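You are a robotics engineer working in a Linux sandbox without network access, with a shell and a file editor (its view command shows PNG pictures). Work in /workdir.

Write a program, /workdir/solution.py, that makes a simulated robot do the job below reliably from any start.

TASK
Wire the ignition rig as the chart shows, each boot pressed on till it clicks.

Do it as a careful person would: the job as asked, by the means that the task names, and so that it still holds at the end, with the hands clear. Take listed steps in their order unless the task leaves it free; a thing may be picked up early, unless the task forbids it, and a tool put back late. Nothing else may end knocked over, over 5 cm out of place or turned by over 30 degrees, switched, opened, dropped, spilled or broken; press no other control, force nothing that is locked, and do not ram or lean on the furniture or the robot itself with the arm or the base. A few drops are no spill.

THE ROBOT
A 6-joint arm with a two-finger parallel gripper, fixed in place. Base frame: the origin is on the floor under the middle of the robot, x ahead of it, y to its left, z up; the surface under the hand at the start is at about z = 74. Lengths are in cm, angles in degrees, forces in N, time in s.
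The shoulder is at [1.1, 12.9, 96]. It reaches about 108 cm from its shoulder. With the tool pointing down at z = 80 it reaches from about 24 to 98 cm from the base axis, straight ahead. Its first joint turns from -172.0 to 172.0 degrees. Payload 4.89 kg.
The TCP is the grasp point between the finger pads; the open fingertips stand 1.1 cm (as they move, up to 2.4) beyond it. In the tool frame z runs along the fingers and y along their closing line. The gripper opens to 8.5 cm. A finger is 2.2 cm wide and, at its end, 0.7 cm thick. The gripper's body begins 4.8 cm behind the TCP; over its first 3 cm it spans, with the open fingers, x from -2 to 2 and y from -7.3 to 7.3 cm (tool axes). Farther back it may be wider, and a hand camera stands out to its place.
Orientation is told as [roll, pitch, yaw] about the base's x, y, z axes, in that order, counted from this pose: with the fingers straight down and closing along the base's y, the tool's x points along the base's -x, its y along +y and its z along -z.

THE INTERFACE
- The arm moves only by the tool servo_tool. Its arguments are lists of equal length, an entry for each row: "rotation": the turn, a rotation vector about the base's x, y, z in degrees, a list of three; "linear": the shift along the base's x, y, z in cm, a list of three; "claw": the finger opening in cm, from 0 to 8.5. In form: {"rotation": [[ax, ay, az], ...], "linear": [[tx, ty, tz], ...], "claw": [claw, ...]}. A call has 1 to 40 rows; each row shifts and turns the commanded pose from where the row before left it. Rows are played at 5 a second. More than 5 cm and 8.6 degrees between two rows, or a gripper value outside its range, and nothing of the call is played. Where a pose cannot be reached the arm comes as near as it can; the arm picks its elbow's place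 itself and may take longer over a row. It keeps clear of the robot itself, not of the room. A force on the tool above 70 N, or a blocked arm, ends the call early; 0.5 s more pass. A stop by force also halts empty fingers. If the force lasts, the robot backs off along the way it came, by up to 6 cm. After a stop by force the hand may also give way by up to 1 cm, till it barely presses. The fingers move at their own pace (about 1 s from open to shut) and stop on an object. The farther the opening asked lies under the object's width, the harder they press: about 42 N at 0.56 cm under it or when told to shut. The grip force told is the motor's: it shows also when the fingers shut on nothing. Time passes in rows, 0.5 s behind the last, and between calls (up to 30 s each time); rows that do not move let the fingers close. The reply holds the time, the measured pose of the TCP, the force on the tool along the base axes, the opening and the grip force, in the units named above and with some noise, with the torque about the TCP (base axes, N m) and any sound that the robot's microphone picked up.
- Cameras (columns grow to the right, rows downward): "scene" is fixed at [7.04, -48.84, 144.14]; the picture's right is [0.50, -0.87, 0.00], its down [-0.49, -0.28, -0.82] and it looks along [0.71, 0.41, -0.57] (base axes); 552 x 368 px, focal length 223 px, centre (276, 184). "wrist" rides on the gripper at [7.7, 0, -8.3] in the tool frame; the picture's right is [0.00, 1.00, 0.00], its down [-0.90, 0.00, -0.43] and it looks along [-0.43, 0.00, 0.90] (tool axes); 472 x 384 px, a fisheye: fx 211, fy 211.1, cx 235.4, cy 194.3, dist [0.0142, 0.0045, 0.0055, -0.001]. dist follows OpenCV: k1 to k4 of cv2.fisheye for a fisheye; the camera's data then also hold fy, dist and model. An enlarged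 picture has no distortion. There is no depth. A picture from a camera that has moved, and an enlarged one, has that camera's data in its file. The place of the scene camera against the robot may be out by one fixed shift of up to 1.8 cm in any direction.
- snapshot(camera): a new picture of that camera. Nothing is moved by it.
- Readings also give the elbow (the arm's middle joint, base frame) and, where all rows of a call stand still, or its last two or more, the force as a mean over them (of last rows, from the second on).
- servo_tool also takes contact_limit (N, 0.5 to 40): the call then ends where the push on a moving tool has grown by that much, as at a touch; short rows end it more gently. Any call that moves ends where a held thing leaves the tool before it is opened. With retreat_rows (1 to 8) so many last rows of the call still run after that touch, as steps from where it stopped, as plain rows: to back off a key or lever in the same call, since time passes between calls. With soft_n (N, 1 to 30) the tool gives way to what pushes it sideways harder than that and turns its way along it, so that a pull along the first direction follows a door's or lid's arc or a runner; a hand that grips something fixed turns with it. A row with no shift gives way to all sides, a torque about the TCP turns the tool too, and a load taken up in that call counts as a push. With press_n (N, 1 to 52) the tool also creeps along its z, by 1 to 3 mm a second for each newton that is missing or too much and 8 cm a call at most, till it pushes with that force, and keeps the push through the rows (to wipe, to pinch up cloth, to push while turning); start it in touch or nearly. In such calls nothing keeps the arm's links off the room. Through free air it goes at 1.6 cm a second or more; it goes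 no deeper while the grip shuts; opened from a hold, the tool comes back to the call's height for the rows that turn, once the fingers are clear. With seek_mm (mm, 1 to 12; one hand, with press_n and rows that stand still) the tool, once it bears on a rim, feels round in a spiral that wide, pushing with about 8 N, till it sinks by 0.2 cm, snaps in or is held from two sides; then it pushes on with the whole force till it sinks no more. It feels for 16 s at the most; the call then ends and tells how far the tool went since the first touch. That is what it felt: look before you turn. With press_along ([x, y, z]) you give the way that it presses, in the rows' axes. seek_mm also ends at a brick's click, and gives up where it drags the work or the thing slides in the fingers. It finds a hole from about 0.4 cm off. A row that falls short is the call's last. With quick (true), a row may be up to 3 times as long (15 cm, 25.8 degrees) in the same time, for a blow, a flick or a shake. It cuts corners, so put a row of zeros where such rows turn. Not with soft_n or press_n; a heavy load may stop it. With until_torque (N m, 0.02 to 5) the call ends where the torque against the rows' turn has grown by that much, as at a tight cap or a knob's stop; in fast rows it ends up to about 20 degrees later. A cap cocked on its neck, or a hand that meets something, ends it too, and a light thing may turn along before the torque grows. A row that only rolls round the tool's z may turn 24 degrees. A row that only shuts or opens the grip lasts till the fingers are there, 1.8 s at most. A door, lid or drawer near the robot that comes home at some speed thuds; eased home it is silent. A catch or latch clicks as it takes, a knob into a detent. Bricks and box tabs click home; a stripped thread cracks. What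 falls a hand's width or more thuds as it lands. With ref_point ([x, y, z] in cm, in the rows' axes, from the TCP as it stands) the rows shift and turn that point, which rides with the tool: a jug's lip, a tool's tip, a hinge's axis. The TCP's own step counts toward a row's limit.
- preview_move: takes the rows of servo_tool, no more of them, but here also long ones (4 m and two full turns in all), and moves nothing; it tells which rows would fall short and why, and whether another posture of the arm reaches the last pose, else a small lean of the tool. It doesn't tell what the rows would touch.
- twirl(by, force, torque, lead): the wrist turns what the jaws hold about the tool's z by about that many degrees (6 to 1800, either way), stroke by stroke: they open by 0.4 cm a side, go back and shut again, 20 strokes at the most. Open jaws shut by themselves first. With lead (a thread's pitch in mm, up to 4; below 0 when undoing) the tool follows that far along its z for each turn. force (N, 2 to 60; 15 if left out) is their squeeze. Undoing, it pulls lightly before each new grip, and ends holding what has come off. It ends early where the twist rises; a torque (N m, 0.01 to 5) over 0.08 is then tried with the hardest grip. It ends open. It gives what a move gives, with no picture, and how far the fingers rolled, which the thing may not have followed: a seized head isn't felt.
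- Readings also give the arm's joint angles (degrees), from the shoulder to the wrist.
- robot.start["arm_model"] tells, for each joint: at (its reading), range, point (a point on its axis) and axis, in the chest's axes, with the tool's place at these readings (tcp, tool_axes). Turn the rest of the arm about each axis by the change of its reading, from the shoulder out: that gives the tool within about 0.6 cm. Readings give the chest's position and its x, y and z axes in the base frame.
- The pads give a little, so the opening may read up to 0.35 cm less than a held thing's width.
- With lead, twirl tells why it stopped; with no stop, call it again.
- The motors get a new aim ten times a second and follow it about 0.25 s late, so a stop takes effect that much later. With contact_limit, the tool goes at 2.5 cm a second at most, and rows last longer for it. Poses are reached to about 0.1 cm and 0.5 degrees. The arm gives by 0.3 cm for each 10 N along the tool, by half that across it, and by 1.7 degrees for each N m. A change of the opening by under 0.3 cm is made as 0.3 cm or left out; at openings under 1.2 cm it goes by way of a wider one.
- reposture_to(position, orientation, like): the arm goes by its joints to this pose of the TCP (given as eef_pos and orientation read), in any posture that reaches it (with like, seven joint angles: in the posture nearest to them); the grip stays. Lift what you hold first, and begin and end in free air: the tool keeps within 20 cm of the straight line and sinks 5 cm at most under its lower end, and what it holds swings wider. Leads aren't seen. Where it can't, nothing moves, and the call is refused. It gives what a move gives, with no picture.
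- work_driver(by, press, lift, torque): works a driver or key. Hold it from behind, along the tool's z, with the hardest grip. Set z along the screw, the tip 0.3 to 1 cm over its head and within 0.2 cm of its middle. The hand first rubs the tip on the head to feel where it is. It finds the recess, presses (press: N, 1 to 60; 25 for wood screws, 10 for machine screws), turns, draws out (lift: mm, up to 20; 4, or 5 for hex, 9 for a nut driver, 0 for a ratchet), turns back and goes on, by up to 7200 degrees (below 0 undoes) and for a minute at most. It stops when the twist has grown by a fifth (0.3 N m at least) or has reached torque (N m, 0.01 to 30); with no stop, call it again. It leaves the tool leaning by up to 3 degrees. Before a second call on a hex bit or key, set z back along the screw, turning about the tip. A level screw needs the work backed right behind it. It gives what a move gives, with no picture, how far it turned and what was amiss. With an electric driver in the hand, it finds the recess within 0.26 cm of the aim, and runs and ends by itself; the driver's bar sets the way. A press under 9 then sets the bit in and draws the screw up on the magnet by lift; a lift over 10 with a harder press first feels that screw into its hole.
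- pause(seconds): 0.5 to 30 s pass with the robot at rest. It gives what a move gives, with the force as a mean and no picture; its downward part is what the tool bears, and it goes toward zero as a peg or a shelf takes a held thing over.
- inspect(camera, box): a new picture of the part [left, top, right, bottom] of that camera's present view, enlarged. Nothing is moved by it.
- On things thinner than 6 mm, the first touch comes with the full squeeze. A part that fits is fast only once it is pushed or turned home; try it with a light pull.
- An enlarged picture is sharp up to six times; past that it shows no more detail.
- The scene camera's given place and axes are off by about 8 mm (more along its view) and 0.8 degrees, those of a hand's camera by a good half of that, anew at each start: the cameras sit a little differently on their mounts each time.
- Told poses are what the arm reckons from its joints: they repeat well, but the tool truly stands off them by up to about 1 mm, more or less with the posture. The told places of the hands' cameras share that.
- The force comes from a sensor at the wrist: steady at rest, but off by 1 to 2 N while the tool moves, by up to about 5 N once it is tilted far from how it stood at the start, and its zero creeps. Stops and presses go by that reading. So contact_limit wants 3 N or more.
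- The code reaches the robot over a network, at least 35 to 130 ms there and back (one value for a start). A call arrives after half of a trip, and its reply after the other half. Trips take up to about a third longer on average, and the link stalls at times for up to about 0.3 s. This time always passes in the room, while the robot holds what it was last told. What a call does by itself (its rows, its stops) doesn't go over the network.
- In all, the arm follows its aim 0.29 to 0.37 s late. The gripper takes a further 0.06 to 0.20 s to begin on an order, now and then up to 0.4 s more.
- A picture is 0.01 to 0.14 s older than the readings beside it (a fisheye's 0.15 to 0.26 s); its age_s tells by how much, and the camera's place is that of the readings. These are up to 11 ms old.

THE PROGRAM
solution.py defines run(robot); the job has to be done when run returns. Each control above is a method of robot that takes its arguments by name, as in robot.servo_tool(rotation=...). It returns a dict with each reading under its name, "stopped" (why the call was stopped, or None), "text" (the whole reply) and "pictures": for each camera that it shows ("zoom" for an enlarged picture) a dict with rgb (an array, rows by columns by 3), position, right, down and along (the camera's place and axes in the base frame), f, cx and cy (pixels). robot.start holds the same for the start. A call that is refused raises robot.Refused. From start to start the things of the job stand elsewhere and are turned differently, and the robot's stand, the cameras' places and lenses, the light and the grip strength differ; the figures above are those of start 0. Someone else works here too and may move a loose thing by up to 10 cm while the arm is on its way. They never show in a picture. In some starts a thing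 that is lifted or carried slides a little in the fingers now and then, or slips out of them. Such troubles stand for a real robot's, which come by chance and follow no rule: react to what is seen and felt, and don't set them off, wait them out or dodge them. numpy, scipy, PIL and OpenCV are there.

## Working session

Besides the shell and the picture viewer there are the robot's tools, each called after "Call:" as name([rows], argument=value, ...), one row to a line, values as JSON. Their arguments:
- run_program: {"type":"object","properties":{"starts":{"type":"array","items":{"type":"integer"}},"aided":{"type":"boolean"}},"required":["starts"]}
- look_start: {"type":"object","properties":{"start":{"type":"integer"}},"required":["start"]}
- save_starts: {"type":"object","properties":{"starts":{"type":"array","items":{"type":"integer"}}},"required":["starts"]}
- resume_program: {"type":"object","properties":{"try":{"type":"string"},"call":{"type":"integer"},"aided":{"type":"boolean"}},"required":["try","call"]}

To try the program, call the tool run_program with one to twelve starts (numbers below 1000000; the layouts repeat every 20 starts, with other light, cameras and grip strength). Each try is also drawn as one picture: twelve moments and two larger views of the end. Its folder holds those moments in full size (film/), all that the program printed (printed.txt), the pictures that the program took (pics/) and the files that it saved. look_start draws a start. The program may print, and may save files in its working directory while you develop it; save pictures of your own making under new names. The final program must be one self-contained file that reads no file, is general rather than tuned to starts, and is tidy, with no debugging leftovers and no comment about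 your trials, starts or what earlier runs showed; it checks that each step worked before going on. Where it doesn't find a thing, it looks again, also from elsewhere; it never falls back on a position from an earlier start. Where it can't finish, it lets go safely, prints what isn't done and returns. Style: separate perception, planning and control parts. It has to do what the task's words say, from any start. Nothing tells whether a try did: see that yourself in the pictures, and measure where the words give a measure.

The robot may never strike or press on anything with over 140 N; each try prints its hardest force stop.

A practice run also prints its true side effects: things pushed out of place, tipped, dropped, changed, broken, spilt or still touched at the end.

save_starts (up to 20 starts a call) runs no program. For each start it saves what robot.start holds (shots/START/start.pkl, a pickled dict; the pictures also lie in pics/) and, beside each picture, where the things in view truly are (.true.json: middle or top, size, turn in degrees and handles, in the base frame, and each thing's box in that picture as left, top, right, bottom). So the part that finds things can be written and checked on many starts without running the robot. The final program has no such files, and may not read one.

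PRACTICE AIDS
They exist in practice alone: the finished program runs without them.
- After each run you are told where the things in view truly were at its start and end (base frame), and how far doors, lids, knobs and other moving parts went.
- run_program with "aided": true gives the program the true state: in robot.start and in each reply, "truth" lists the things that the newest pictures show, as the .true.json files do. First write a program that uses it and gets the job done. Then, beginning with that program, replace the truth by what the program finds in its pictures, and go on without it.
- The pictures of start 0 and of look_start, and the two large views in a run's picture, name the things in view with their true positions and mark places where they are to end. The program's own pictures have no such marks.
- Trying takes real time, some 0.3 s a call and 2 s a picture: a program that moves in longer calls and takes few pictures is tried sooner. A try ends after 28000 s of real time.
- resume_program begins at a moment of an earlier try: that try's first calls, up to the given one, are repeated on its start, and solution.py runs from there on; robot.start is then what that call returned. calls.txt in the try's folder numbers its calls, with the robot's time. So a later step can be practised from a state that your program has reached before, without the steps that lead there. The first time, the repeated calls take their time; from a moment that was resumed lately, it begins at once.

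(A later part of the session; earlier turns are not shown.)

```bash
cd /workdir && cat src/a_geometry.py src/b_perception.py | head -420
```

```text
"""Wire the ignition rig as its chart shows, pressing each boot on till it clicks.

A lead is picked up by one boot with a slanted hand, turned upright and pressed
on.  It keeps its U shape, so its other boot then hangs beside the first; that
one is found, taken and pressed on in turn.

Lengths are in cm, angles in degrees, forces in N.
"""
from collections import Counter
from contextlib import suppress
from dataclasses import dataclass, replace
from functools import cache, cached_property, reduce
from heapq import merge
from itertools import combinations, groupby, islice, permutations, product

import cv2
import numpy as np
from scipy.ndimage import grey_erosion, uniform_filter1d
from scipy.optimize import least_squares, linear_sum_assignment
from scipy.spatial import cKDTree
from scipy.spatial.transform import Rotation

# =============================================================================
# Geometry and the shapes of the parts
# =============================================================================

UP = np.array([0.0, 0.0, 1.0])
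TOOL_DOWN = np.diag([-1.0, 1.0, -1.0])
CAMERA_IN_TOOL = np.array([7.7, 0.0, -8.3])
TABLE_GUESS = 74.0
BRASS_RADIUS = 0.37
CHAMFER = 0.04
CABLE_RADIUS = 0.28
CABLE_LENGTH = 29.5


class Setback(Exception):
    """A step did not work; the job can go on after a new look."""


class Stuck(Exception):
    """The job cannot go on."""


def unit(v):
    v = np.asarray(v, float)
    return v / np.maximum(np.linalg.norm(v, axis=-1, keepdims=True), 1e-9)


def turn(vector):
    """Rotation matrix of a rotation vector."""
    return cv2.Rodrigues(np.radians(vector))[0]


def turn_of(matrix):
    """Rotation vector of a rotation matrix."""
    return Rotation.from_matrix(matrix).as_rotvec(degrees=True)


def bearing(angle):
    """Level unit vector at this angle from the x axis."""
    return np.array([np.cos(np.radians(angle)), np.sin(np.radians(angle)), 0.0])


def bearing_of(vector):
    return np.degrees(np.arctan2(vector[..., 1], vector[..., 0]))


def wrapped(angle):
    return (angle + 180) % 360 - 180


def angle_between(a, b):
    return np.degrees(np.arccos(np.clip(np.sum(unit(a) * unit(b), axis=-1), -1, 1)))


def across(axis):
    """Two unit vectors square to an axis and to each other."""
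    first = unit(np.cross(axis, UP if abs(axis[2]) < 0.9 else [1.0, 0.0, 0.0]))
    return first, np.cross(axis, first)


def aligning(a, b):
    """The shortest rotation that takes direction a to direction b."""
    return turn(unit(np.cross(a, b)) * angle_between(a, b))


def length_of(curve):
    return np.linalg.norm(np.diff(curve, axis=0), axis=1).sum()


def resampled(curve, step):
    """Evenly spaced points on the line through the points of a curve."""
    along = np.r_[0, np.cumsum(np.linalg.norm(np.diff(curve, axis=0), axis=1))]
    stops = np.linspace(0, along[-1], int(along[-1] / step) + 2)
    return np.column_stack([np.interp(stops, along, column) for column in np.transpose(curve)])


def segment_distance(points, a, b):
    share = np.clip((points - a) @ (b - a) / np.sum((b - a) ** 2), 0, 1)
    return np.linalg.norm(points - a - share[..., None] * (b - a), axis=-1)


@dataclass(frozen=True, eq=False)
class Pose:
    """A place and three axes (the columns of a rotation) in the base frame."""
    at: np.ndarray
    axes: np.ndarray

    def to_world(self, points):
        return np.asarray(points) @ self.axes.T + self.at

    def to_local(self, points):
        return (np.asarray(points) - self.at) @ self.axes

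    def shifted(self, by):
        return Pose(self.at + by, self.axes)

    def backed(self, distance):
        """This tool pose, drawn back along the fingers."""
        return self.shifted(-distance * self.axes[:, 2])


def tool_axes(heading, tilt):
    """Fingers leaning from straight down toward a heading, the camera trailing."""
    return turn(UP * heading) @ turn([0, -tilt, 0]) @ TOOL_DOWN


@dataclass(frozen=True)
class BootShape:
    """A cone from the cable to the shoulder, then a grooved tube to the mouth.

    `shade` is the range of its brightness against that of its cable.
    """
    name: str
    neck: float
    radius: float
    shoulder: float
    groove: float
    length: float
    shade: tuple

    @property
    def flare(self):
        return (self.radius - self.neck) / self.shoulder


SHORT = BootShape("short", neck=0.39, radius=0.94, shoulder=0.9, groove=1.8, length=3.18, shade=(0.45, 2.0))
LONG = BootShape("long", neck=0.39, radius=0.84, shoulder=0.9, groove=2.19, length=4.19, shade=(0.0, 0.58))
PARTNERS = {"red": {SHORT: LONG, LONG: SHORT}, "blue": {SHORT: SHORT}}


@dataclass(frozen=True, eq=False)
class Boot:
    """The cable enters at `tip`; `axis` points from there to the mouth."""
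    shape: BootShape
    colour: str
    tip: np.ndarray
    axis: np.ndarray
    support: float = 0.0

    @property
    def mouth(self):
        return self.tip + self.axis * self.shape.length

    @property
    def middle(self):
        return self.tip + self.axis * self.shape.length / 2

    @property
    def partner_shape(self):
        """The shape of the boot on the lead's other end."""
        return PARTNERS[self.colour][self.shape]

    def to_world(self, pose):
        return replace(self, tip=pose.to_world(self.tip), axis=pose.axes @ self.axis)

    def to_local(self, pose):
        return replace(self, tip=pose.to_local(self.tip), axis=self.axis @ pose.axes)

    def distance(self, points):
        """About how far points lie outside the boot."""
        along, *aside = np.moveaxis((points - self.tip) @ np.column_stack([self.axis, *across(self.axis)]), -1, 0)
        off = np.sqrt(aside[0] ** 2 + aside[1] ** 2)
        radius = np.clip(self.shape.neck + self.shape.flare * along, self.shape.neck, self.shape.radius)
        return outside(off - radius, np.abs(along - self.shape.length / 2) - self.shape.length / 2)


@dataclass(frozen=True, eq=False)
class Lead:
    """A lead as far as it is known: one or both of its boots, and its cable from the first boot on."""
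    boots: tuple
    cable: np.ndarray

    @property
    def colour(self):
        return self.boots[0].colour

    def leg(self, boot):
        """The cable from a boot to near its middle; with no other boot to bear it out, only while it runs level."""
        leg = (self.cable if boot is self.boots[0] else self.cable[::-1])[:int(0.45 * len(self.cable))]
        return leg if len(self.boots) == 2 else leg[np.logical_and.accumulate(np.abs(leg[:, 2] - leg[0, 2]) < 1.2)]


def outside(*excess):
    """Signed distance from a box or cylinder, given the excess over each extent."""
    return np.sqrt(sum(np.maximum(part, 0) ** 2 for part in excess)) + np.minimum(reduce(np.maximum, excess), 0)


@dataclass(frozen=True, eq=False)
class Terminal:
    """An upright post that takes a boot; `depth` is how far a boot goes on."""
    name: str
    shape: BootShape
    top: np.ndarray
    depth: float

    @property
    def seat(self):
        return self.top - UP * self.depth

    def seated_boot(self, colour):
        return Boot(self.shape, colour, self.seat + UP * self.shape.length, -UP, support=1.0)


@dataclass(frozen=True, eq=False)
class Wire:
    """Two terminals that the chart joins, and the colour of the lead for that."""
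    colour: str
    ends: tuple

    def __str__(self):
        return f"the {self.colour} lead from the {self.ends[0].name} to the {self.ends[1].name}"


class Rig:
    """The rig.  Its frame stands on the table under the cap: x to the chart, y left."""

    TOWERS = {"rear left tower": (2.35, 2.35, 8.37), "rear right tower": (2.35, -2.35, 8.37),
              "front left tower": (-2.35, 2.35, 8.37), "front right tower": (-2.35, -2.35, 8.37),
              "centre tower": (0.0, 0.0, 9.57), "coil": (-0.7, 14.0, 10.93)}
    PLUGS = {f"plug {n + 1}": (12.0, 14.9 - 7.6 * n, 9.1) for n in range(4)}
    PLATE = ((-7.0, -14.5, 0.0), (16.5, 21.5, 0.85))
    HEAD = ((7.7, -12.0, 0.0), (15.4, 19.0, 4.2))
    BOLTS = ([(x, y, 1.35) for x in (-5.8, 6.6) for y in (-13.2, 20.2)]
             + [(x, y, 4.75) for x in (9.0, 14.5) for y in (-11.2, -4.0, 3.5, 11.0, 18.2)])
    CAP_RADIUS, CAP_TOP, COIL_RADIUS, COIL_TOP = 4.5, 6.6, 2.6, 9.2
    TABLE_FRONT = -34.0
    CHART_FOOT, CHART_LEAN, CHART_SIZE = (25.7, 3.6, 0.0), 30.0, (41.5, 30.5)

    def __init__(self, origin, yaw):
        self.yaw = yaw
        self.frame = Pose(np.asarray(origin, float), turn(UP * yaw))
        self.table = self.frame.at[2]
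        self.terminals = {name: Terminal(name, SHORT, self.frame.to_world(top), 1.4)
                          for name, top in self.TOWERS.items()}
        self.terminals.update({name: Terminal(name, LONG, self.frame.to_world(top), 2.0)
                               for name, top in self.PLUGS.items()})
        self.posts = (
            [(0, 0, self.CAP_TOP, self.CAP_RADIUS), (-0.7, 14.0, self.COIL_TOP, self.COIL_RADIUS)]
            + [(x, y, z, 0.65) for x, y, z in self.TOWERS.values()]
            + [(x, y, z - 1.45, 0.9) for x, y, z in self.TOWERS.values()]
            + [(x, y, z, 0.55) for x, y, z in self.PLUGS.values()]
            + [(x, y, z - 3.1, 0.95) for x, y, z in self.PLUGS.values()]
            + [(x, y, z, 0.6) for x, y, z in self.BOLTS])
        right, up = np.array([0.0, -1.0, 0.0]), turn([0, self.CHART_LEAN, 0]) @ UP
        self.chart = Pose(self.frame.to_world(self.CHART_FOOT),
                          self.frame.axes @ np.column_stack([right, up, np.cross(right, up)]))

    def distance(self, points):
        """How far points lie from the rig and the chart."""
        local = self.frame.to_local(points)
        gaps = [outside(*np.moveaxis(np.maximum(low - local, local - high), -1, 0))
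                for low, high in (self.PLATE, self.HEAD)]
        x, y, z = np.moveaxis(local, -1, 0).astype(np.float32, order="C")
        gaps += [outside(np.sqrt((x - a) ** 2 + (y - b) ** 2) - radius, z - top) for a, b, top, radius in self.posts]
        x, y, z = np.moveaxis(self.chart.to_local(points), -1, 0)
        width, height = self.CHART_SIZE
        gaps.append(outside(np.abs(x) - width / 2 - 1, y - height - 1, z - 1, -z - 14))
        return reduce(np.minimum, gaps)

    def screens(self, points):
        """Which points lie in the chart, the cap, the coil or the room that fitted leads take up."""
        local = self.frame.to_local(points)
        bows = np.all((local > (-5, -9, 8)) & (local < (14, 17, 24)), axis=-1)
        return bows | (self.distance(points) < 0.6)


# =============================================================================
# Perception
# =============================================================================

class View:
    """A picture with its camera; `mount` corrects the camera's told shift and turn."""

    def __init__(self, picture, mount):
        self.picture = picture
        self.rgb = picture["rgb"]
        told = np.column_stack([picture[key] for key in ("right", "down", "along")])
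        self.camera = Pose(picture["position"] + told @ mount[:3], told @ turn(mount[3:]))
        self.centre = np.array([picture["cx"], picture["cy"]]) - 0.5
        self.focal = np.array([picture["f"], picture.get("fy", picture["f"])])
        self.fisheye = picture["dist"] if picture.get("model") == "fisheye" else None

    def _stretch(self, angle):
        return 1 + sum(k * angle ** (2 * n + 2) for n, k in enumerate(self.fisheye))

    def project(self, points):
        local = self.camera.to_local(points)
        if self.fisheye is None:
            return self.centre + self.focal * local[..., :2] / np.maximum(local[..., 2:], 1e-3)
        off = np.maximum(np.linalg.norm(local[..., :2], axis=-1, keepdims=True), 1e-9)
        angle = np.arctan2(off, local[..., 2:])
        return self.centre + self.focal * local[..., :2] / off * angle * self._stretch(angle)

    def rays(self, pixels):
        flat = (np.asarray(pixels, float) - self.centre) / self.focal
        off = np.maximum(np.linalg.norm(flat, axis=-1, keepdims=True), 1e-9)
        angle = np.arctan(off)
        if self.fisheye is not None:
            for _ in range(6):
                angle = off / self._stretch(angle)
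        return np.concatenate([flat / off * np.sin(angle), np.cos(angle)], axis=-1) @ self.camera.axes.T

    def scale(self, point):
        """Pixels to the cm at a point."""
        return self.focal[0] / max(self.camera.to_local(point)[2], 1.0)

    def shows(self, pixels, border=2):
        size = np.array(self.rgb.shape[1::-1])
        return np.all((pixels >= border) & (pixels <= size - 1 - border), axis=-1)

    def sample(self, image, pixels):
        """Values of one of this view's images at pixels; zero outside."""
        flat = np.clip(pixels.reshape(-1, 2), -9, 9999).astype(np.float32)
        rows = np.pad(flat, ((0, -len(flat) % 1024), (0, 0))).reshape(-1, 1024, 2)
        values = cv2.remap(image, rows, None, cv2.INTER_LINEAR)
        return values.reshape(-1, *image.shape[2:])[:len(flat)].reshape(pixels.shape[:-1] + image.shape[2:])

    @cached_property
    def smooth(self):
        return cv2.GaussianBlur(self.rgb.astype(np.float32), (0, 0), 0.8) + 4

    @cached_property
    def tones(self):
        """The picture on a scale on which dark edges count nearly as much as bright ones."""
        return np.sqrt(self.smooth) * 8

    @cached_property
    def yellow(self):
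        return self.smooth[..., 1] - self.smooth[..., 2]

    @cached_property
    def tints(self):
        """How red and how blue each pixel is, whatever its brightness."""
        red, green, blue = np.moveaxis(np.log(self.smooth), -1, 0)
        return {"red": red - green, "blue": blue - red}

    @cached_property
    def cables(self):
        """For each cable colour, how surely each pixel shows such a cable (0 to 1)."""
        red, green, blue = np.moveaxis(self.smooth, -1, 0)
        return {"red": np.clip((self.tints["red"] - 0.55) / 0.3, 0, 1) * np.clip((red - green - 15) / 20, 0, 1),
                "blue": np.clip((self.tints["blue"] - 0.4) / 0.3, 0, 1) * np.clip((blue - red - 10) / 15, 0, 1)}

    @cached_property
    def shades(self):
        """For each cable colour in the view, each pixel's brightness against that of such cable."""
        return {colour: self.smooth.mean(axis=-1) / np.median(self.smooth[mask > 0.9].max(axis=1))
                for colour, mask in self.cables.items() if mask.max() > 0.9}


def disc_kernel(radius):
    n = int(radius)
    kernel = (np.hypot(*np.mgrid[-n:n + 1, -n:n + 1]) <= radius).astype(np.float32)
    return kernel / kernel.sum()


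def grid(xs, ys, z):
    return np.stack(np.broadcast_arrays(xs[:, None], ys[None, :], z), axis=-1).astype(float)


# ---- The rig ----------------------------------------------------------------

def sight_rig(view):
    """The rig's rough place, from the red-brown cap and coil top; None if unseen."""
    step = 0.5
    points = grid(np.arange(20, 110, step), np.arange(-65, 65, step), TABLE_GUESS + 7.5)
    pixels = view.project(points)
    green, tint = view.sample(view.smooth[..., 1].copy(), pixels), view.sample(view.tints["red"], pixels)
    lit = green > 25
    brown = np.clip(tint - np.median(tint[lit]), 0, 0.3) * (green < 0.9 * np.median(green[lit]))
    caps = cv2.filter2D(brown, -1, disc_kernel(4.0 / step))
    cap = points.reshape(-1, 3)[caps.argmax()]
    coil_in_rig = np.array(Rig.TOWERS["coil"][:2])
    ring = np.abs(np.linalg.norm(points - cap, axis=-1) - np.linalg.norm(coil_in_rig)) < 1.5
    coils = cv2.filter2D(brown, -1, disc_kernel(2.0 / step)) * ring
    if min(caps.max(), coils.max()) < 0.15:
        return None
    dx, dy, _ = points.reshape(-1, 3)[coils.argmax()] - cap
    yaw = np.degrees(np.arctan2(dy, dx) - np.arctan2(*coil_in_rig[::-1]))
    return Rig([cap[0], cap[1], TABLE_GUESS], yaw)


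def yellow_spots(view, scale):
    """Pixels of the yellow spots that are about as large as a tower's brass top."""
    radius = BRASS_RADIUS * scale
    spots = cv2.GaussianBlur(view.yellow, (0, 0), 0.5 * radius) - cv2.GaussianBlur(view.yellow, (0, 0), 1.5 * radius)
    peaks = (spots >= cv2.dilate(spots, np.ones((int(3 * radius) | 1,) * 2))) & (spots > 0.25 * spots.max())
    return np.argwhere(peaks)[:, ::-1].astype(float)


def match_cap(view, rig, spots):
    """Pairs (tower number, pixel) for the cap, by the shift that lays its five towers on spots."""
    tops = rig.frame.to_world(list(Rig.TOWERS.values())[:5])
    expected, scale = view.project(tops), view.scale(tops[4])
    shifts = spots - expected[4]
    gaps = np.linalg.norm(expected[:, None] + shifts[:, None, None] - spots, axis=-1) / scale
    costs = gaps.min(axis=2).max(axis=1) + (np.linalg.norm(shifts, axis=1) > 5 * scale)
    if not len(costs) or costs.min() > 1.0:
```

```bash
cd /workdir && sed -n 135,420p src/b_perception.py
```

```text
        return []
    return list(enumerate(spots[gaps[costs.argmin()].argmin(axis=1)]))


def brass_top(view, top):
    """The exact pixel of the brass disc that is expected at `top`; None if it does not show."""
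    steps = np.linspace(-1.7, 1.7, 35) * BRASS_RADIUS
    offsets = grid(steps, steps, 0.0)
    off = np.linalg.norm(offsets, axis=-1) / BRASS_RADIUS
    for _ in range(6):
        pixels = view.project(top + offsets)
        patch = view.sample(view.yellow, pixels)
        low, high = np.median(patch[(off > 1.25) & (off < 1.6)]), np.median(patch[off < 0.6])
        weight = np.clip(2 * (patch - low) / max(high - low, 1.0) - 0.5, 1e-6, 1) * (off < 1.4)
        top = top + np.tensordot(weight, offsets, 2) / weight.sum()
    whole = view.shows(pixels).all() and 0.7 < weight.sum() / np.sum(off < 1) < 1.3
    return view.project(top) if whole and high - low > 10 else None


def calibrate(pictures, rig):
    """The rig's exact place and the camera's mount error."""
    towers = np.array(list(Rig.TOWERS.values()))
    state = np.r_[np.zeros(6), rig.frame.at, rig.yaw]
    views = [View(picture, state[:6]) for picture in pictures]
    scales = [view.scale(rig.frame.to_world(towers[4])) for view in views]
    matches = [match_cap(view, rig, yellow_spots(view, scale)) for view, scale in zip(views, scales)]

    def errors(x):
        tops = towers @ turn(UP * x[9]).T + x[6:9]
        misses = [(View(picture, x[:6]).project(tops)[[n for n, _ in pairs]] - [at for _, at in pairs]) / scale
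                  for picture, pairs, scale in zip(pictures, matches, scales) if pairs]
        return np.concatenate([miss.ravel() for miss in misses] + [0.02 * x[:6]])

    for _ in range(3):
        if sum(len(pairs) >= 5 for pairs in matches) < 3:
            raise Setback("the cap's towers do not show")
        fit = least_squares(errors, state, loss="soft_l1", f_scale=0.02)
        state = fit.x
        rig = Rig(state[6:9], state[9])
        views = [View(picture, state[:6]) for picture in pictures]
        found = [[brass_top(view, top) for top in rig.frame.to_world(towers)] for view in views]
        matches = [[(n, at) for n, at in enumerate(row) if at is not None] for row in found]
    if sum(len(pairs) == len(towers) for pairs in matches) < 2 or np.percentile(np.abs(fit.fun), 85) > 0.05:
        raise Setback("the views of the rig disagree")
    return rig, state[:6]


# ---- The chart --------------------------------------------------------------

def read_chart(view, rig):
    """For each plug the tower that the chart marks with its number; None if it is not legible."""
    step, shrink = 0.05, 0.68

    def patch(middle, half_width, half_height, step):
        points = grid(np.arange(-half_width, half_width, step), np.arange(-half_height, half_height, step), 0.0)
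        return view.sample(view.smooth, view.project(rig.chart.to_world(points + [*middle, 0])))

    sheet = np.log(np.maximum(patch((0, 15), 20, 14, 0.2), 1))
    brown = sheet[..., 0] - sheet[..., 2]
    fill = cv2.filter2D(np.clip(brown - np.median(brown), 0, 0.3), -1, disc_kernel(4.9 / 0.2))
    cap = np.array(np.unravel_index(fill.argmax(), fill.shape)) * 0.2 + [-20, 1]
    towers = list(Rig.TOWERS)[:4]
    marks = [patch(cap + [-y, x], 1.3, 1.5, step * shrink)[..., 1].copy() for x, y, _ in map(Rig.TOWERS.get, towers)]
    likeness = []
    for _, y, _ in Rig.PLUGS.values():
        label = patch(cap + [-y, 14.3], 1.5, 1.4, step)[..., 1]
        ink = np.argwhere(label < (label.min() + np.median(label)) / 2)
        if len(ink) < 50:
            return None
        glyph = patch(cap + [-y, 14.3] + (ink.min(axis=0) + ink.max(axis=0)) / 2 * step - [1.5, 1.4], 1.0, 1.25, step)
        likeness.append([cv2.matchTemplate(mark, glyph[..., 1].copy(), cv2.TM_CCOEFF_NORMED).max() for mark in marks])
    plugs, places = linear_sum_assignment(likeness, maximize=True)
    if np.array(likeness)[plugs, places].min() < 0.75:
        return None
    return {plug: towers[place] for plug, place in zip(Rig.PLUGS, places)}


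# ---- Cables -----------------------------------------------------------------

def cable_ends(view, colour, scale):
    """Pixels at which a cable of this colour stops."""
    shrink = min(1.0, 6 / (2 * CABLE_RADIUS * scale))
    mask = cv2.resize(view.cables[colour], None, fx=shrink, fy=shrink, interpolation=cv2.INTER_AREA)
    width = 2 * CABLE_RADIUS * scale * shrink
    n = int(2.6 * width) + 1
    v, u = np.mgrid[-n:n + 1, -n:n + 1]
    ends = np.zeros_like(mask)

    def cover(along, side, first, last, half_width):
        inside = np.minimum(np.minimum(along - first * width, last * width - along), half_width * width - np.abs(side))
        kernel = np.clip(inside + 0.5, 0, 1).astype(np.float32)
        return cv2.filter2D(mask, -1, kernel / kernel.sum())

    for angle in np.radians(np.arange(0, 360, 15)):
        frame = u * np.cos(angle) + v * np.sin(angle), v * np.cos(angle) - u * np.sin(angle)
        near, far, ahead = cover(*frame, -0.9, 0, 0.4), cover(*frame, -2.4, -1.5, 0.3), cover(*frame, 0, 1.2, 1.1)
        ends = np.maximum(ends, np.minimum(near, 1.4 * far) - 2.2 * ahead)
    peaks = (ends >= cv2.dilate(ends, np.ones((int(width) | 1,) * 2))) & (ends > 0.45)
    return (np.argwhere(peaks)[:, ::-1] + 0.5) / shrink - 0.5


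def crossing(view_a, pixels_a, view_b, pixels_b, slack):
    """Points at which rays of one view pass rays of another within `slack`."""
    a, b = view_a.rays(pixels_a)[:, None], view_b.rays(pixels_b)[None]
    base, cosine = view_b.camera.at - view_a.camera.at, np.sum(a * b, axis=-1)
    along_a = (a @ base - cosine * (b @ base)) / np.maximum(1 - cosine ** 2, 1e-6)
    along_b = along_a * cosine - b @ base
    on_a, on_b = view_a.camera.at + along_a[..., None] * a, view_b.camera.at + along_b[..., None] * b
    return ((on_a + on_b) / 2)[np.linalg.norm(on_a - on_b, axis=-1) < slack]


def cable_cloud(views, colour, low, high):
    """Points between two heights that all the views, at least three, show as cable."""
    clouds = []
    for view in views[:2]:
        mask = (view.cables[colour] > 0.5).astype(np.uint8)
        depth = cv2.distanceTransform(mask, cv2.DIST_L2, 3)
        spine = np.argwhere((depth > 1.5) & (depth >= cv2.dilate(depth, np.ones((3, 3))) - 0.5))[:, ::-1]
        rays = view.rays(spine[::3])
        rays = rays[rays[:, 2] < -0.2]
        if not len(rays):
            continue
        heights = np.arange(low, high, 0.15) - view.camera.at[2]
        points = view.camera.at + rays[:, None] * (heights / rays[:, 2:])[..., None]
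        votes, seen = 0, 0
        for other in views:
            pixels = other.project(points)
            votes = votes + other.sample(cv2.GaussianBlur(other.cables[colour], (0, 0), 2), pixels)
            seen = seen + other.shows(pixels)
        merit = np.where(seen >= 3, votes / np.maximum(seen, 1), 0)
        best = merit.max(axis=1, keepdims=True)
        near = (merit > best - 0.05) & (np.abs(np.arange(len(heights)) - merit.argmax(axis=1)[:, None]) < 6)
        clouds.append(((points * near[..., None]).sum(axis=1) / near.sum(axis=1)[:, None])[best[:, 0] > 0.82])
    cloud = np.concatenate(clouds + [np.zeros((0, 3))])
    cloud = cloud[np.unique(np.round(cloud / 0.3), axis=0, return_index=True)[1]]
    return cloud[cKDTree(cloud).query_ball_point(cloud, 0.9, return_length=True) >= 4]


# ---- Boots ------------------------------------------------------------------

def outline(boot, eye, count=7):
    """Points on the boot's visible edges with their tangents, in the boot's own terms.

    A point is (distance from the tip, radius, angle from the side that faces
    the eye); the last column tells whether its edge runs round the boot.
    """
    shape = boot.shape
    to_eye = eye - boot.middle
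    ahead = to_eye @ boot.axis
    aside = max(np.linalg.norm(to_eye - ahead * boot.axis), 1e-3)
    rows = []

    def flanks(first, last, start_radius, slope, n):
        for along in np.linspace(first, last, n):
            radius = start_radius + slope * along
            cosine = (radius + slope * (ahead + shape.length / 2 - along)) / aside
            if abs(cosine) < 0.9:
                rows.extend((along, radius, side * np.arccos(cosine), slope, 0) for side in (-1, 1))

    def ring(along, radius, first, last, n):
        rows.extend((along, radius, angle, 0, 1) for angle in np.radians(np.linspace(first, last, n)))

    flanks(shape.shoulder + 0.15, shape.length - 0.15, shape.radius, 0, count)
    flanks(0.15, shape.shoulder - 0.15, shape.neck, shape.flare, count // 2)
    flanks(-1.0, -0.3 - max(0.0, ahead / aside) * shape.radius * 0.5, CABLE_RADIUS, 0, count // 2)
    ring(shape.length, shape.radius, -65, 65, count)
    if ahead > 0.3 * aside:
        ring(shape.length, shape.radius, 115, 245, count)
    if ahead < 0.3 * aside:
        ring(0, CABLE_RADIUS, -45, 45, 3)
    if -ahead * shape.flare > 1.3 * aside:
        ring(shape.shoulder, shape.radius, 100, 150, count // 2)
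        ring(shape.shoulder, shape.radius, 210, 260, count // 2)
    return np.array(rows)


def outline_points(boot, eye, rows):
    """The places and tangents in space of the rows of an outline."""
    along, radius, angle, slope, is_ring = (column[:, None] for column in rows.T)
    side = unit(np.cross(boot.axis, eye - boot.middle))
    front = np.cross(side, boot.axis)
    outward = front * np.cos(angle) + side * np.sin(angle)
    tangents = np.where(is_ring, np.cross(boot.axis, outward), boot.axis + slope * outward)
    return boot.tip + along * boot.axis + radius * outward, tangents


def edges_near(view, boot, rows, reach):
    """For each outline point: the best edge pixel within `reach`, the normal and the edge's strength."""
    points, tangents = outline_points(boot, view.camera.at, rows)
    pixels, scale = view.project(points), view.scale(boot.middle)
    along = unit(view.project(points + 0.02 * tangents) - pixels)
    normals = along[:, ::-1] * [1, -1]
    span = max(2.0, reach * scale)
    steps = np.arange(-np.ceil(span) - 2, np.ceil(span) + 2.1, 0.5)
    spread = np.linspace(-1, 1, 3) * max(1.5, 0.06 * scale)
    lines = (pixels[:, None, None] + steps[:, None, None] * normals[:, None, None]
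             + spread[:, None] * along[:, None, None])
    tones = view.sample(view.tones, lines).mean(axis=2)
    slopes = np.linalg.norm(tones[:, 4:] - tones[:, :-4], axis=-1) / 2
    steps = steps[2:-2]
    inner = slopes[:, 1:-1]
    crests = (inner >= slopes[:, :-2]) & (inner >= slopes[:, 2:])
    merit = np.sqrt(inner) * crests * np.exp(-0.5 * (steps[1:-1] / span) ** 2)
    best, each = merit.argmax(axis=1) + 1, np.arange(len(rows))
    before, peak, after = slopes[each, best - 1], slopes[each, best], slopes[each, best + 1]
    offset = steps[best] + 0.25 * np.clip((after - before) / np.maximum(2 * peak - before - after, 1e-6), -1, 1)
    seen = view.shows(lines[:, [0, -1], 1]).all(axis=1)
    strength = np.clip(peak / 2.0 - 0.3, 0, 1) * (merit.max(axis=1) > 0)
    return pixels + offset[:, None] * normals, normals, np.where(seen, strength, np.nan)


def in_shade(view, boot):
    """The share of a boot's tube that the view shows as light or as dark as it should be, for one axis or many."""
    along = np.linspace(boot.shape.shoulder, boot.shape.length - 0.4, 6)[:, None]
    pixels = view.project(boot.tip + along * boot.axis[..., None, :])
    if boot.colour not in view.shades:
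        return np.ones(pixels.shape[:-2])
    shades, (low, high) = view.sample(view.shades[boot.colour], pixels), boot.shape.shade
    return np.mean(((shades > low) & (shades < high)) | ~view.shows(pixels), axis=-1)


def nudged(boot, change):
    """The boot shifted by change[:3] and swung about its middle by change[3:] (cm at its ends)."""
    axis = unit(boot.axis + change[3:] @ np.array(across(boot.axis)) / (boot.shape.length / 2))
    return replace(boot, tip=boot.middle + change[:3] - axis * boot.shape.length / 2, axis=axis)


def fit_boot(views, boot, reaches=(0.35, 0.25, 0.15, 0.1, 0.06, 0.06), leash=None):
    """The boot moved so that its outline lies on edges in the views.

    `leash(boot)` gives further errors that are to stay small, for what a
    single view leaves open.  The result's support is the share of its outline
    that lies on an edge, less if its shade is wrong; of several views the worst
    is left out.
    """
    for reach in reaches:
        found = []
        for view in views:
            rows = outline(boot, view.camera.at)
            found.append((view, rows, *edges_near(view, boot, rows, reach)))

        def misses(trial):
            return np.concatenate([
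                np.sum((view.project(outline_points(trial, view.camera.at, rows)[0]) - edges) * normals, axis=1)
                / view.scale(boot.middle) for view, rows, edges, normals, _ in found])

        def errors(change):
            trial = nudged(boot, change)
            return np.r_[misses(trial), leash(trial) if leash else []]

        strength = np.concatenate([row[-1] for row in found])
        start = errors(np.zeros(5))
        slopes = np.column_stack([(errors(1e-3 * step) - start) / 1e-3 for step in np.eye(5)])
        change, weights = np.zeros(5), np.ones(len(start))
        for _ in range(6):
            left = (start + slopes @ change)[:len(strength)]
            weights[:len(strength)] = np.nan_to_num(strength) / (1 + (left / (0.3 * reach)) ** 2)
            weighted = slopes.T * weights
            change = -np.linalg.solve(weighted @ slopes + 0.02 * np.eye(5), weighted @ start)
        boot = nudged(boot, change)
    slack = max(0.035, 1.0 / np.mean([view.scale(boot.middle) for view in views]))
    on_edge = np.split(strength * (np.abs(misses(boot)) < slack), np.cumsum([len(row[1]) for row in found])[:-1])
    shares = sorted(np.nansum(part) / max(np.isfinite(part).sum(), 0.7 * len(part)) * min(1, 0.5 + 0.7 * in_shade(view, boot))
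                    for part, view in zip(on_edge, views))
    return replace(boot, support=float(np.mean(shares[1:] if len(shares) > 2 else shares)))


def cable_behind(views, colour, tip, axes):
    """For each axis, how well the views show cable behind the tip and none ahead of it."""
    merit, seen = 0.0, 0
    for view in views:
        if view.shows(view.project(tip)):
            soft = cv2.GaussianBlur(view.cables[colour], (0, 0), 0.12 * view.scale(tip))
            line = view.sample(soft, view.project(tip + axes[:, None] * np.array(
                [-1.8, -1.4, -1.0, -0.6, 1.0, 1.6, 2.2])[:, None]))
            merit, seen = merit + line[:, :4].mean(axis=1) - line[:, 4:].mean(axis=1), seen + 1
    return merit / max(seen, 2) * np.ones(len(axes))


def directions(count):
    """Unit vectors spread evenly over the sphere."""
    n = np.arange(count) + 0.5
    z, angle = 1 - 2 * n / count, np.pi * (1 + 5 ** 0.5) * n
    return np.column_stack([np.sqrt(1 - z * z) * np.cos(angle), np.sqrt(1 - z * z) * np.sin(angle), z])
```

```bash
cd /workdir && sed -n 420,661p src/b_perception.py
```

```text
def best_fit(views, guesses):
    """The best fit from these guesses at a boot; a doubtful fit is tried again from beside where it ended."""
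    def best_of(starts):
        return max((fit_boot(views, start) for start in starts), key=lambda fit: fit.support)

    best, before = best_of(guesses), 0.27
    while before + 0.03 < best.support < 0.75:
        changes = np.vstack([np.r_[UP, 0, 0], np.r_[best.axis, 0, 0], np.eye(5)[3:]])
        starts = [nudged(best, size * change) for change in changes for size in (0.35, -0.35)]
        starts += [replace(best, shape=guess.shape) for guess in guesses if guess.shape is not best.shape]
        starts += [replace(best, axis=turn(UP * swing) @ unit(best.axis * [1, 1, 0.1])) for swing in (0, 30, -30)]
        best, before = max(best, best_of(starts), key=lambda fit: fit.support), best.support
    return best


def boot_at(views, colour, shapes, tip):
    """The boot that the views show on a cable's end; None if there is none of these shapes."""
    def guess(shape):
        merit = behind + 0.7 * np.mean([in_shade(view, Boot(shape, colour, tip, axes)) for view in views], axis=0)
        return Boot(shape, colour, tip, unit(axes[merit > merit.max() - 0.04].mean(axis=0)))

    axes = directions(1500)
    behind = cable_behind(views, colour, tip, axes)
    if behind.max() < 0.5:
        return None
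    fit = best_fit(views, [guess(shape) for shape in shapes])
    return fit if fit.support > 0.5 and cable_behind(views, colour, fit.tip, fit.axis[None])[0] > 0.4 else None


def distinct(views, fits, known=()):
    """The best of the fits, less those that better or known boots account for in space or in most views."""
    boots = []
    for boot in sorted(filter(None, fits), key=lambda fit: -fit.support):
        sights = unit([view.camera.at - boot.middle for view in views])
        lines = boot.middle + sights[:, None] * np.arange(-9, 9.1, 0.3)[:, None]
        gaps = reduce(np.minimum, (other.distance(lines) for other in (*known, *boots)), np.ones(lines.shape[:2]))
        hidden = np.mean(gaps.min(axis=1) < 0.1) > 0.5 and boot.support < 0.75
        if gaps[0, lines.shape[1] // 2] > 0.2 and not hidden:
            boots.append(boot)
    return boots


def find_boots(views, centre, radius, rig, colours=("red", "blue")):
    """All boots that the views show within a radius of a point, the plainest first."""
    fits = []
    for colour in colours:
        ends = [(view, cable_ends(view, colour, view.scale(centre))) for view in views]
        tips = np.concatenate([crossing(*a, *b, 0.3) for a, b in combinations(ends, 2)])
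        tips = tips[(np.linalg.norm(tips - centre, axis=1) < radius) & (tips[:, 2] > rig.table)]
        tips = tips[rig.distance(tips) > -0.7]
        while len(tips):
            near = np.linalg.norm(tips[:, None] - tips[None], axis=-1) < 0.45
            group = near[near.sum(axis=1).argmax()]
            fits.append(boot_at(views, colour, PARTNERS[colour], tips[group].mean(axis=0)))
            tips = tips[~group]
    return distinct(views, fits)


def sits_home(views, seated):
    """Whether the views show a boot just where it is when it is home."""
    seen = fit_boot(views, seated, reaches=(0.2, 0.12, 0.08, 0.06))
    return seen.support > 0.55 and np.linalg.norm(seen.middle - seated.middle) < 0.3


def likeness(view, boot, tips, axes):
    """How well (0 to 1) the view shows each mark of a boot, for each place and axis.

    The marks are the cable's colour, entry and flanks, the cone's flanks, the shoulder, the groove and
    the mouth.  The tube's flanks are left out, as they cannot be told from the fingers beside them.
    """
    shape, tips, axes = boot.shape, tips[:, None], axes[:, None]
    side = unit(np.cross(axes, view.camera.at - tips))
    front = np.cross(side, axes)
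    ahead, aside = (np.sum((view.camera.at - tips) * way, axis=-1, keepdims=True) for way in (axes, front))
    blur = 1.5 / view.scale(tips.mean(axis=(0, 1)))

    def seen(image, along, radius, angle):
        outward = front * np.cos(angle) + side * np.sin(angle)
        return view.sample(image, view.project(tips + along * axes + radius * outward))

    def strength(contrast, pieces, usual):
        size = np.linalg.norm(contrast.reshape(len(tips), pieces, -1, 3).mean(axis=2), axis=-1)
        return np.mean(size / (size + usual), axis=1)

    def ring(along, radius, profile, pieces, usual):
        angle = np.radians(np.linspace(-60, 60, 4 * pieces))[:, None]
        return strength(sum(weight * seen(view.tones, along + step * blur, radius, angle)
                            for step, weight in profile), pieces, usual)

    def flanks(first, last, start_radius, slope, usual):
        along = np.tile(np.linspace(first, last, 4), 2)[:, None]
        radius = start_radius + slope * along
        angle = np.repeat([-1, 1], 4)[:, None] * np.arccos(np.clip((radius + slope * (ahead - along)) / aside, -1, 1))
        outer, inner = (seen(view.tones, along, radius + step * blur, angle) for step in (1, -1))
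        return strength(outer - inner, 2, usual)

    edge, line = ((-1, -1), (1, 1)), ((-2, -1), (0, 2), (2, -1))
    behind, before = (seen(view.cables[boot.colour], along, CABLE_RADIUS, np.radians([[-30], [0], [30]])).mean(axis=1)
                      for along in (-0.15, 0.15))
    return np.array([behind - before, ring(0, CABLE_RADIUS, edge, 1, 25), flanks(-0.6, -0.25, CABLE_RADIUS, 0, 25),
                     flanks(0.1, 0.65, shape.neck, shape.flare, 12), ring(shape.shoulder - CHAMFER, shape.radius, edge, 2, 8),
                     ring(shape.groove, shape.radius, line, 2, 8), ring(shape.length, shape.radius - CHAMFER, edge, 3, 12)])


def boot_in_hand(view, tool, expected):
    """The boot between the fingers, in the tool's frame, searched for around where it was.

    First it is found in the picture, by the cable's entry or by all its marks,
    then its depth and its slant.  One view tells little about these two, so a
    change of them has to earn its place.
    """
    eye, entry, whole = tool.to_local(view.camera.at), slice(0, 3), slice(None)

    def best_near(boot, marks, spans, steps):
        changes = np.array(list(product(*(np.arange(-span, span + step / 2, step) for span, step in zip(spans, steps)))))
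        sight = unit(boot.tip - eye)
        tips = boot.tip + changes[:, :3] @ [np.cross([0, 1, 0], sight), [0, 1, 0], sight]
        slants = slant_of(boot) + changes[:, 3]
        axes = np.column_stack([np.sin(np.radians(slants)), 0 * slants, np.cos(np.radians(slants))])
        merit = likeness(view, expected, tool.to_world(tips), axes @ tool.axes.T)[marks].mean(axis=0)
        doubt = np.log1p(((tips - expected.tip) @ sight / 0.3) ** 2) + np.log1p(((slants - slant_of(expected)) / 4) ** 2)
        n = np.argmax(merit - 0.02 * doubt)
        return replace(expected, tip=tips[n], axis=axes[n], support=merit[n])

    def search(marks):
        rough = best_near(expected, marks, (1.4, 0.2, 0, 0), (0.02, 0.02, 1, 1))
        closer = best_near(rough, whole, (0.08, 0, 1.3, 30), (0.02, 1, 0.065, 1.5))
        return best_near(closer, whole, (0.02, 0.03, 0.12, 2), (0.01, 0.01, 0.03, 0.5))

    return centred(max(search(entry), search(whole), key=lambda fit: fit.support))


def slant_of(held):
    """The angle between the fingers and a boot that is given in the tool's frame."""
    return np.degrees(np.arctan2(held.axis[0], held.axis[2]))


def centred(held):
    """A boot in the tool's frame, set midway between the pads."""
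    return replace(held, tip=held.tip * [1, 0, 1], axis=unit(held.axis * [1, 0, 1]))


# ---- Leads ------------------------------------------------------------------

def trace_cable(views, boot, others):
    """The course of a boot's cable, and that one of the other boots at which it ends (None if at none).

    The cable is followed a centimetre at a time, along the likeliest few hundred courses at once.
    """
    def misfit(length):
        return 0.7 * np.maximum(0, np.abs(length - CABLE_LENGTH) - 1)

    ridges = [cv2.GaussianBlur(view.cables[boot.colour], (0, 0), 0.2 * view.scale(boot.tip)) for view in views]
    others = [other for other in others
              if other is not boot and (other.colour, other.shape) == (boot.colour, boot.partner_shape)]
    ways = directions(500)
    paths, heads, scores = boot.tip[None, None], -boot.axis[None], np.zeros(1)
    endings = []
    for length in range(1, int(CABLE_LENGTH) + 4):
        bends = 1 - heads @ ways.T
        path, way = np.nonzero(bends < 0.42)
        points = paths[path, -1] + ways[way]
        merit = scores[path] - 1.2 * bends[path, way] - 2 * np.maximum(0, TABLE_GUESS - 0.5 - points[:, 2])
        for view, ridge in zip(views, ridges):
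            pixels = view.project(points)
            merit += np.where(view.shows(pixels), view.sample(ridge, pixels) - 0.5, -0.05) / len(views)
        order = np.argsort(-merit)[:5000]
        cells = np.round(points[order] / 0.25).astype(int) @ [1, 2 ** 12, 2 ** 24]
        keep = order[np.sort(np.unique(cells, return_index=True)[1])[:400]]
        paths, heads, scores = np.concatenate([paths[path[keep]], points[keep, None]], axis=1), ways[way[keep]], merit[keep]
        if length > CABLE_LENGTH - 4:
            endings.append((scores[0] - 3 - misfit(length), paths[0], None))
            for other in others:
                misses = segment_distance(paths[:, -1], other.tip - 0.3 * other.axis, other.tip - 1.5 * other.axis)
                merit = (scores - 2 * misses - 2 * (1 - heads @ other.axis) + 2 * (other.support - 0.8)
                         - misfit(length + np.linalg.norm(paths[:, -1] - other.tip, axis=1)))
                endings.append((merit.max(), np.vstack([paths[merit.argmax()], other.tip]), other))
    _, course, partner = max(endings, key=lambda ending: ending[0])
    return resampled(course, 0.4), partner


def follow_lead(views, boot, others):
    """The lead of a boot; its other boot is one of `others`, or else is looked for where the cable stops."""
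    cable, partner = trace_cable(views, boot, others)
    if partner is None:
        onward = unit(cable[-1] - cable[-4])
        fits = [boot_at(views, boot.colour, [boot.partner_shape], cable[-1] + shift * onward) for shift in (-1.2, -0.6, 0, 0.6)]
        fits = distinct(views, fits, [boot, *(other for other in others if other.support > 0.7)])
        if fits:
            cable, partner = trace_cable(views, boot, fits)
    return Lead((boot, partner) if partner else (boot,), cable)


def find_leads(views, centre, radius, rig, known):
    """The leads of all plain boots round a point, but for the known leads."""
    def apart_from(lead, boots):
        """The boots that are neither a lead's own nor a trick of the light on its cable."""
        plain = [boot for boot in boots if boot.support > 0.65 or boot.distance(lead.cable).min() > 0.2]
        return distinct(views, plain, lead.boots)

    def credible(boot):
        """Whether a boot lies on the table or the rig, or else shows too plainly to doubt."""
        return boot.support > 0.78 or 0.3 < min(boot.middle[2] - rig.table, rig.distance(boot.middle)) < 2.2

    boots, leads = list(filter(credible, find_boots(views, centre, radius, rig))), []
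    for lead in known:
        boots = apart_from(lead, boots)
    while boots:
        lead = follow_lead(views, boots[0], boots)
        lead = replace(lead, boots=tuple(filter(credible, lead.boots)))
        if boots[0].support > (0.6 if len(lead.boots) == 2 else 0.68):
            leads.append(lead)
        boots = apart_from(lead, boots) if len(lead.boots) == 2 else boots[1:]
    return leads


def lead_patches(view, rig):
    """(colour, points) for each patch of cable that lies on the table in an overview."""
    step = 0.4
    points = grid(np.arange(15, 110, step), np.arange(-75, 65, step), rig.table + CABLE_RADIUS)
    pixels = view.project(points)
    patches = []
    for colour, tint in view.tints.items():
        tint, bright = view.sample(tint, pixels), view.sample(view.smooth, pixels).max(axis=-1) > 40
        thin = cv2.morphologyEx(np.maximum(tint, np.median(tint[bright])), cv2.MORPH_TOPHAT, np.ones((7, 7)))
        lit = (thin > 0.25) & bright & view.shows(pixels, 8)
        spots = points[lit]
        lines = spots[:, None] + unit(view.camera.at - spots)[:, None] * np.arange(2.0, 45, 1.0)[:, None]
        lit[lit] = ~rig.screens(lines).any(axis=1)
        count, labels = cv2.connectedComponents(cv2.dilate(lit.astype(np.uint8), np.ones((3, 3))))
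        patches += [(colour, points[lit & (labels == label)]) for label in range(1, count)]
    return [(colour, patch) for colour, patch in patches if len(patch) * step ** 2 > 4]


def plainest_first(patches, colour):
    """The patches of a colour; first those that hold one lead and touch no other."""
    def tangle(patch):
        touches = any(kind != colour and cKDTree(other).query(patch)[0].min() < 1.5 for kind, other in patches)
        return abs(len(patch) / 175 - 1) + touches

    return sorted((patch for kind, patch in patches if kind == colour), key=tangle)
```

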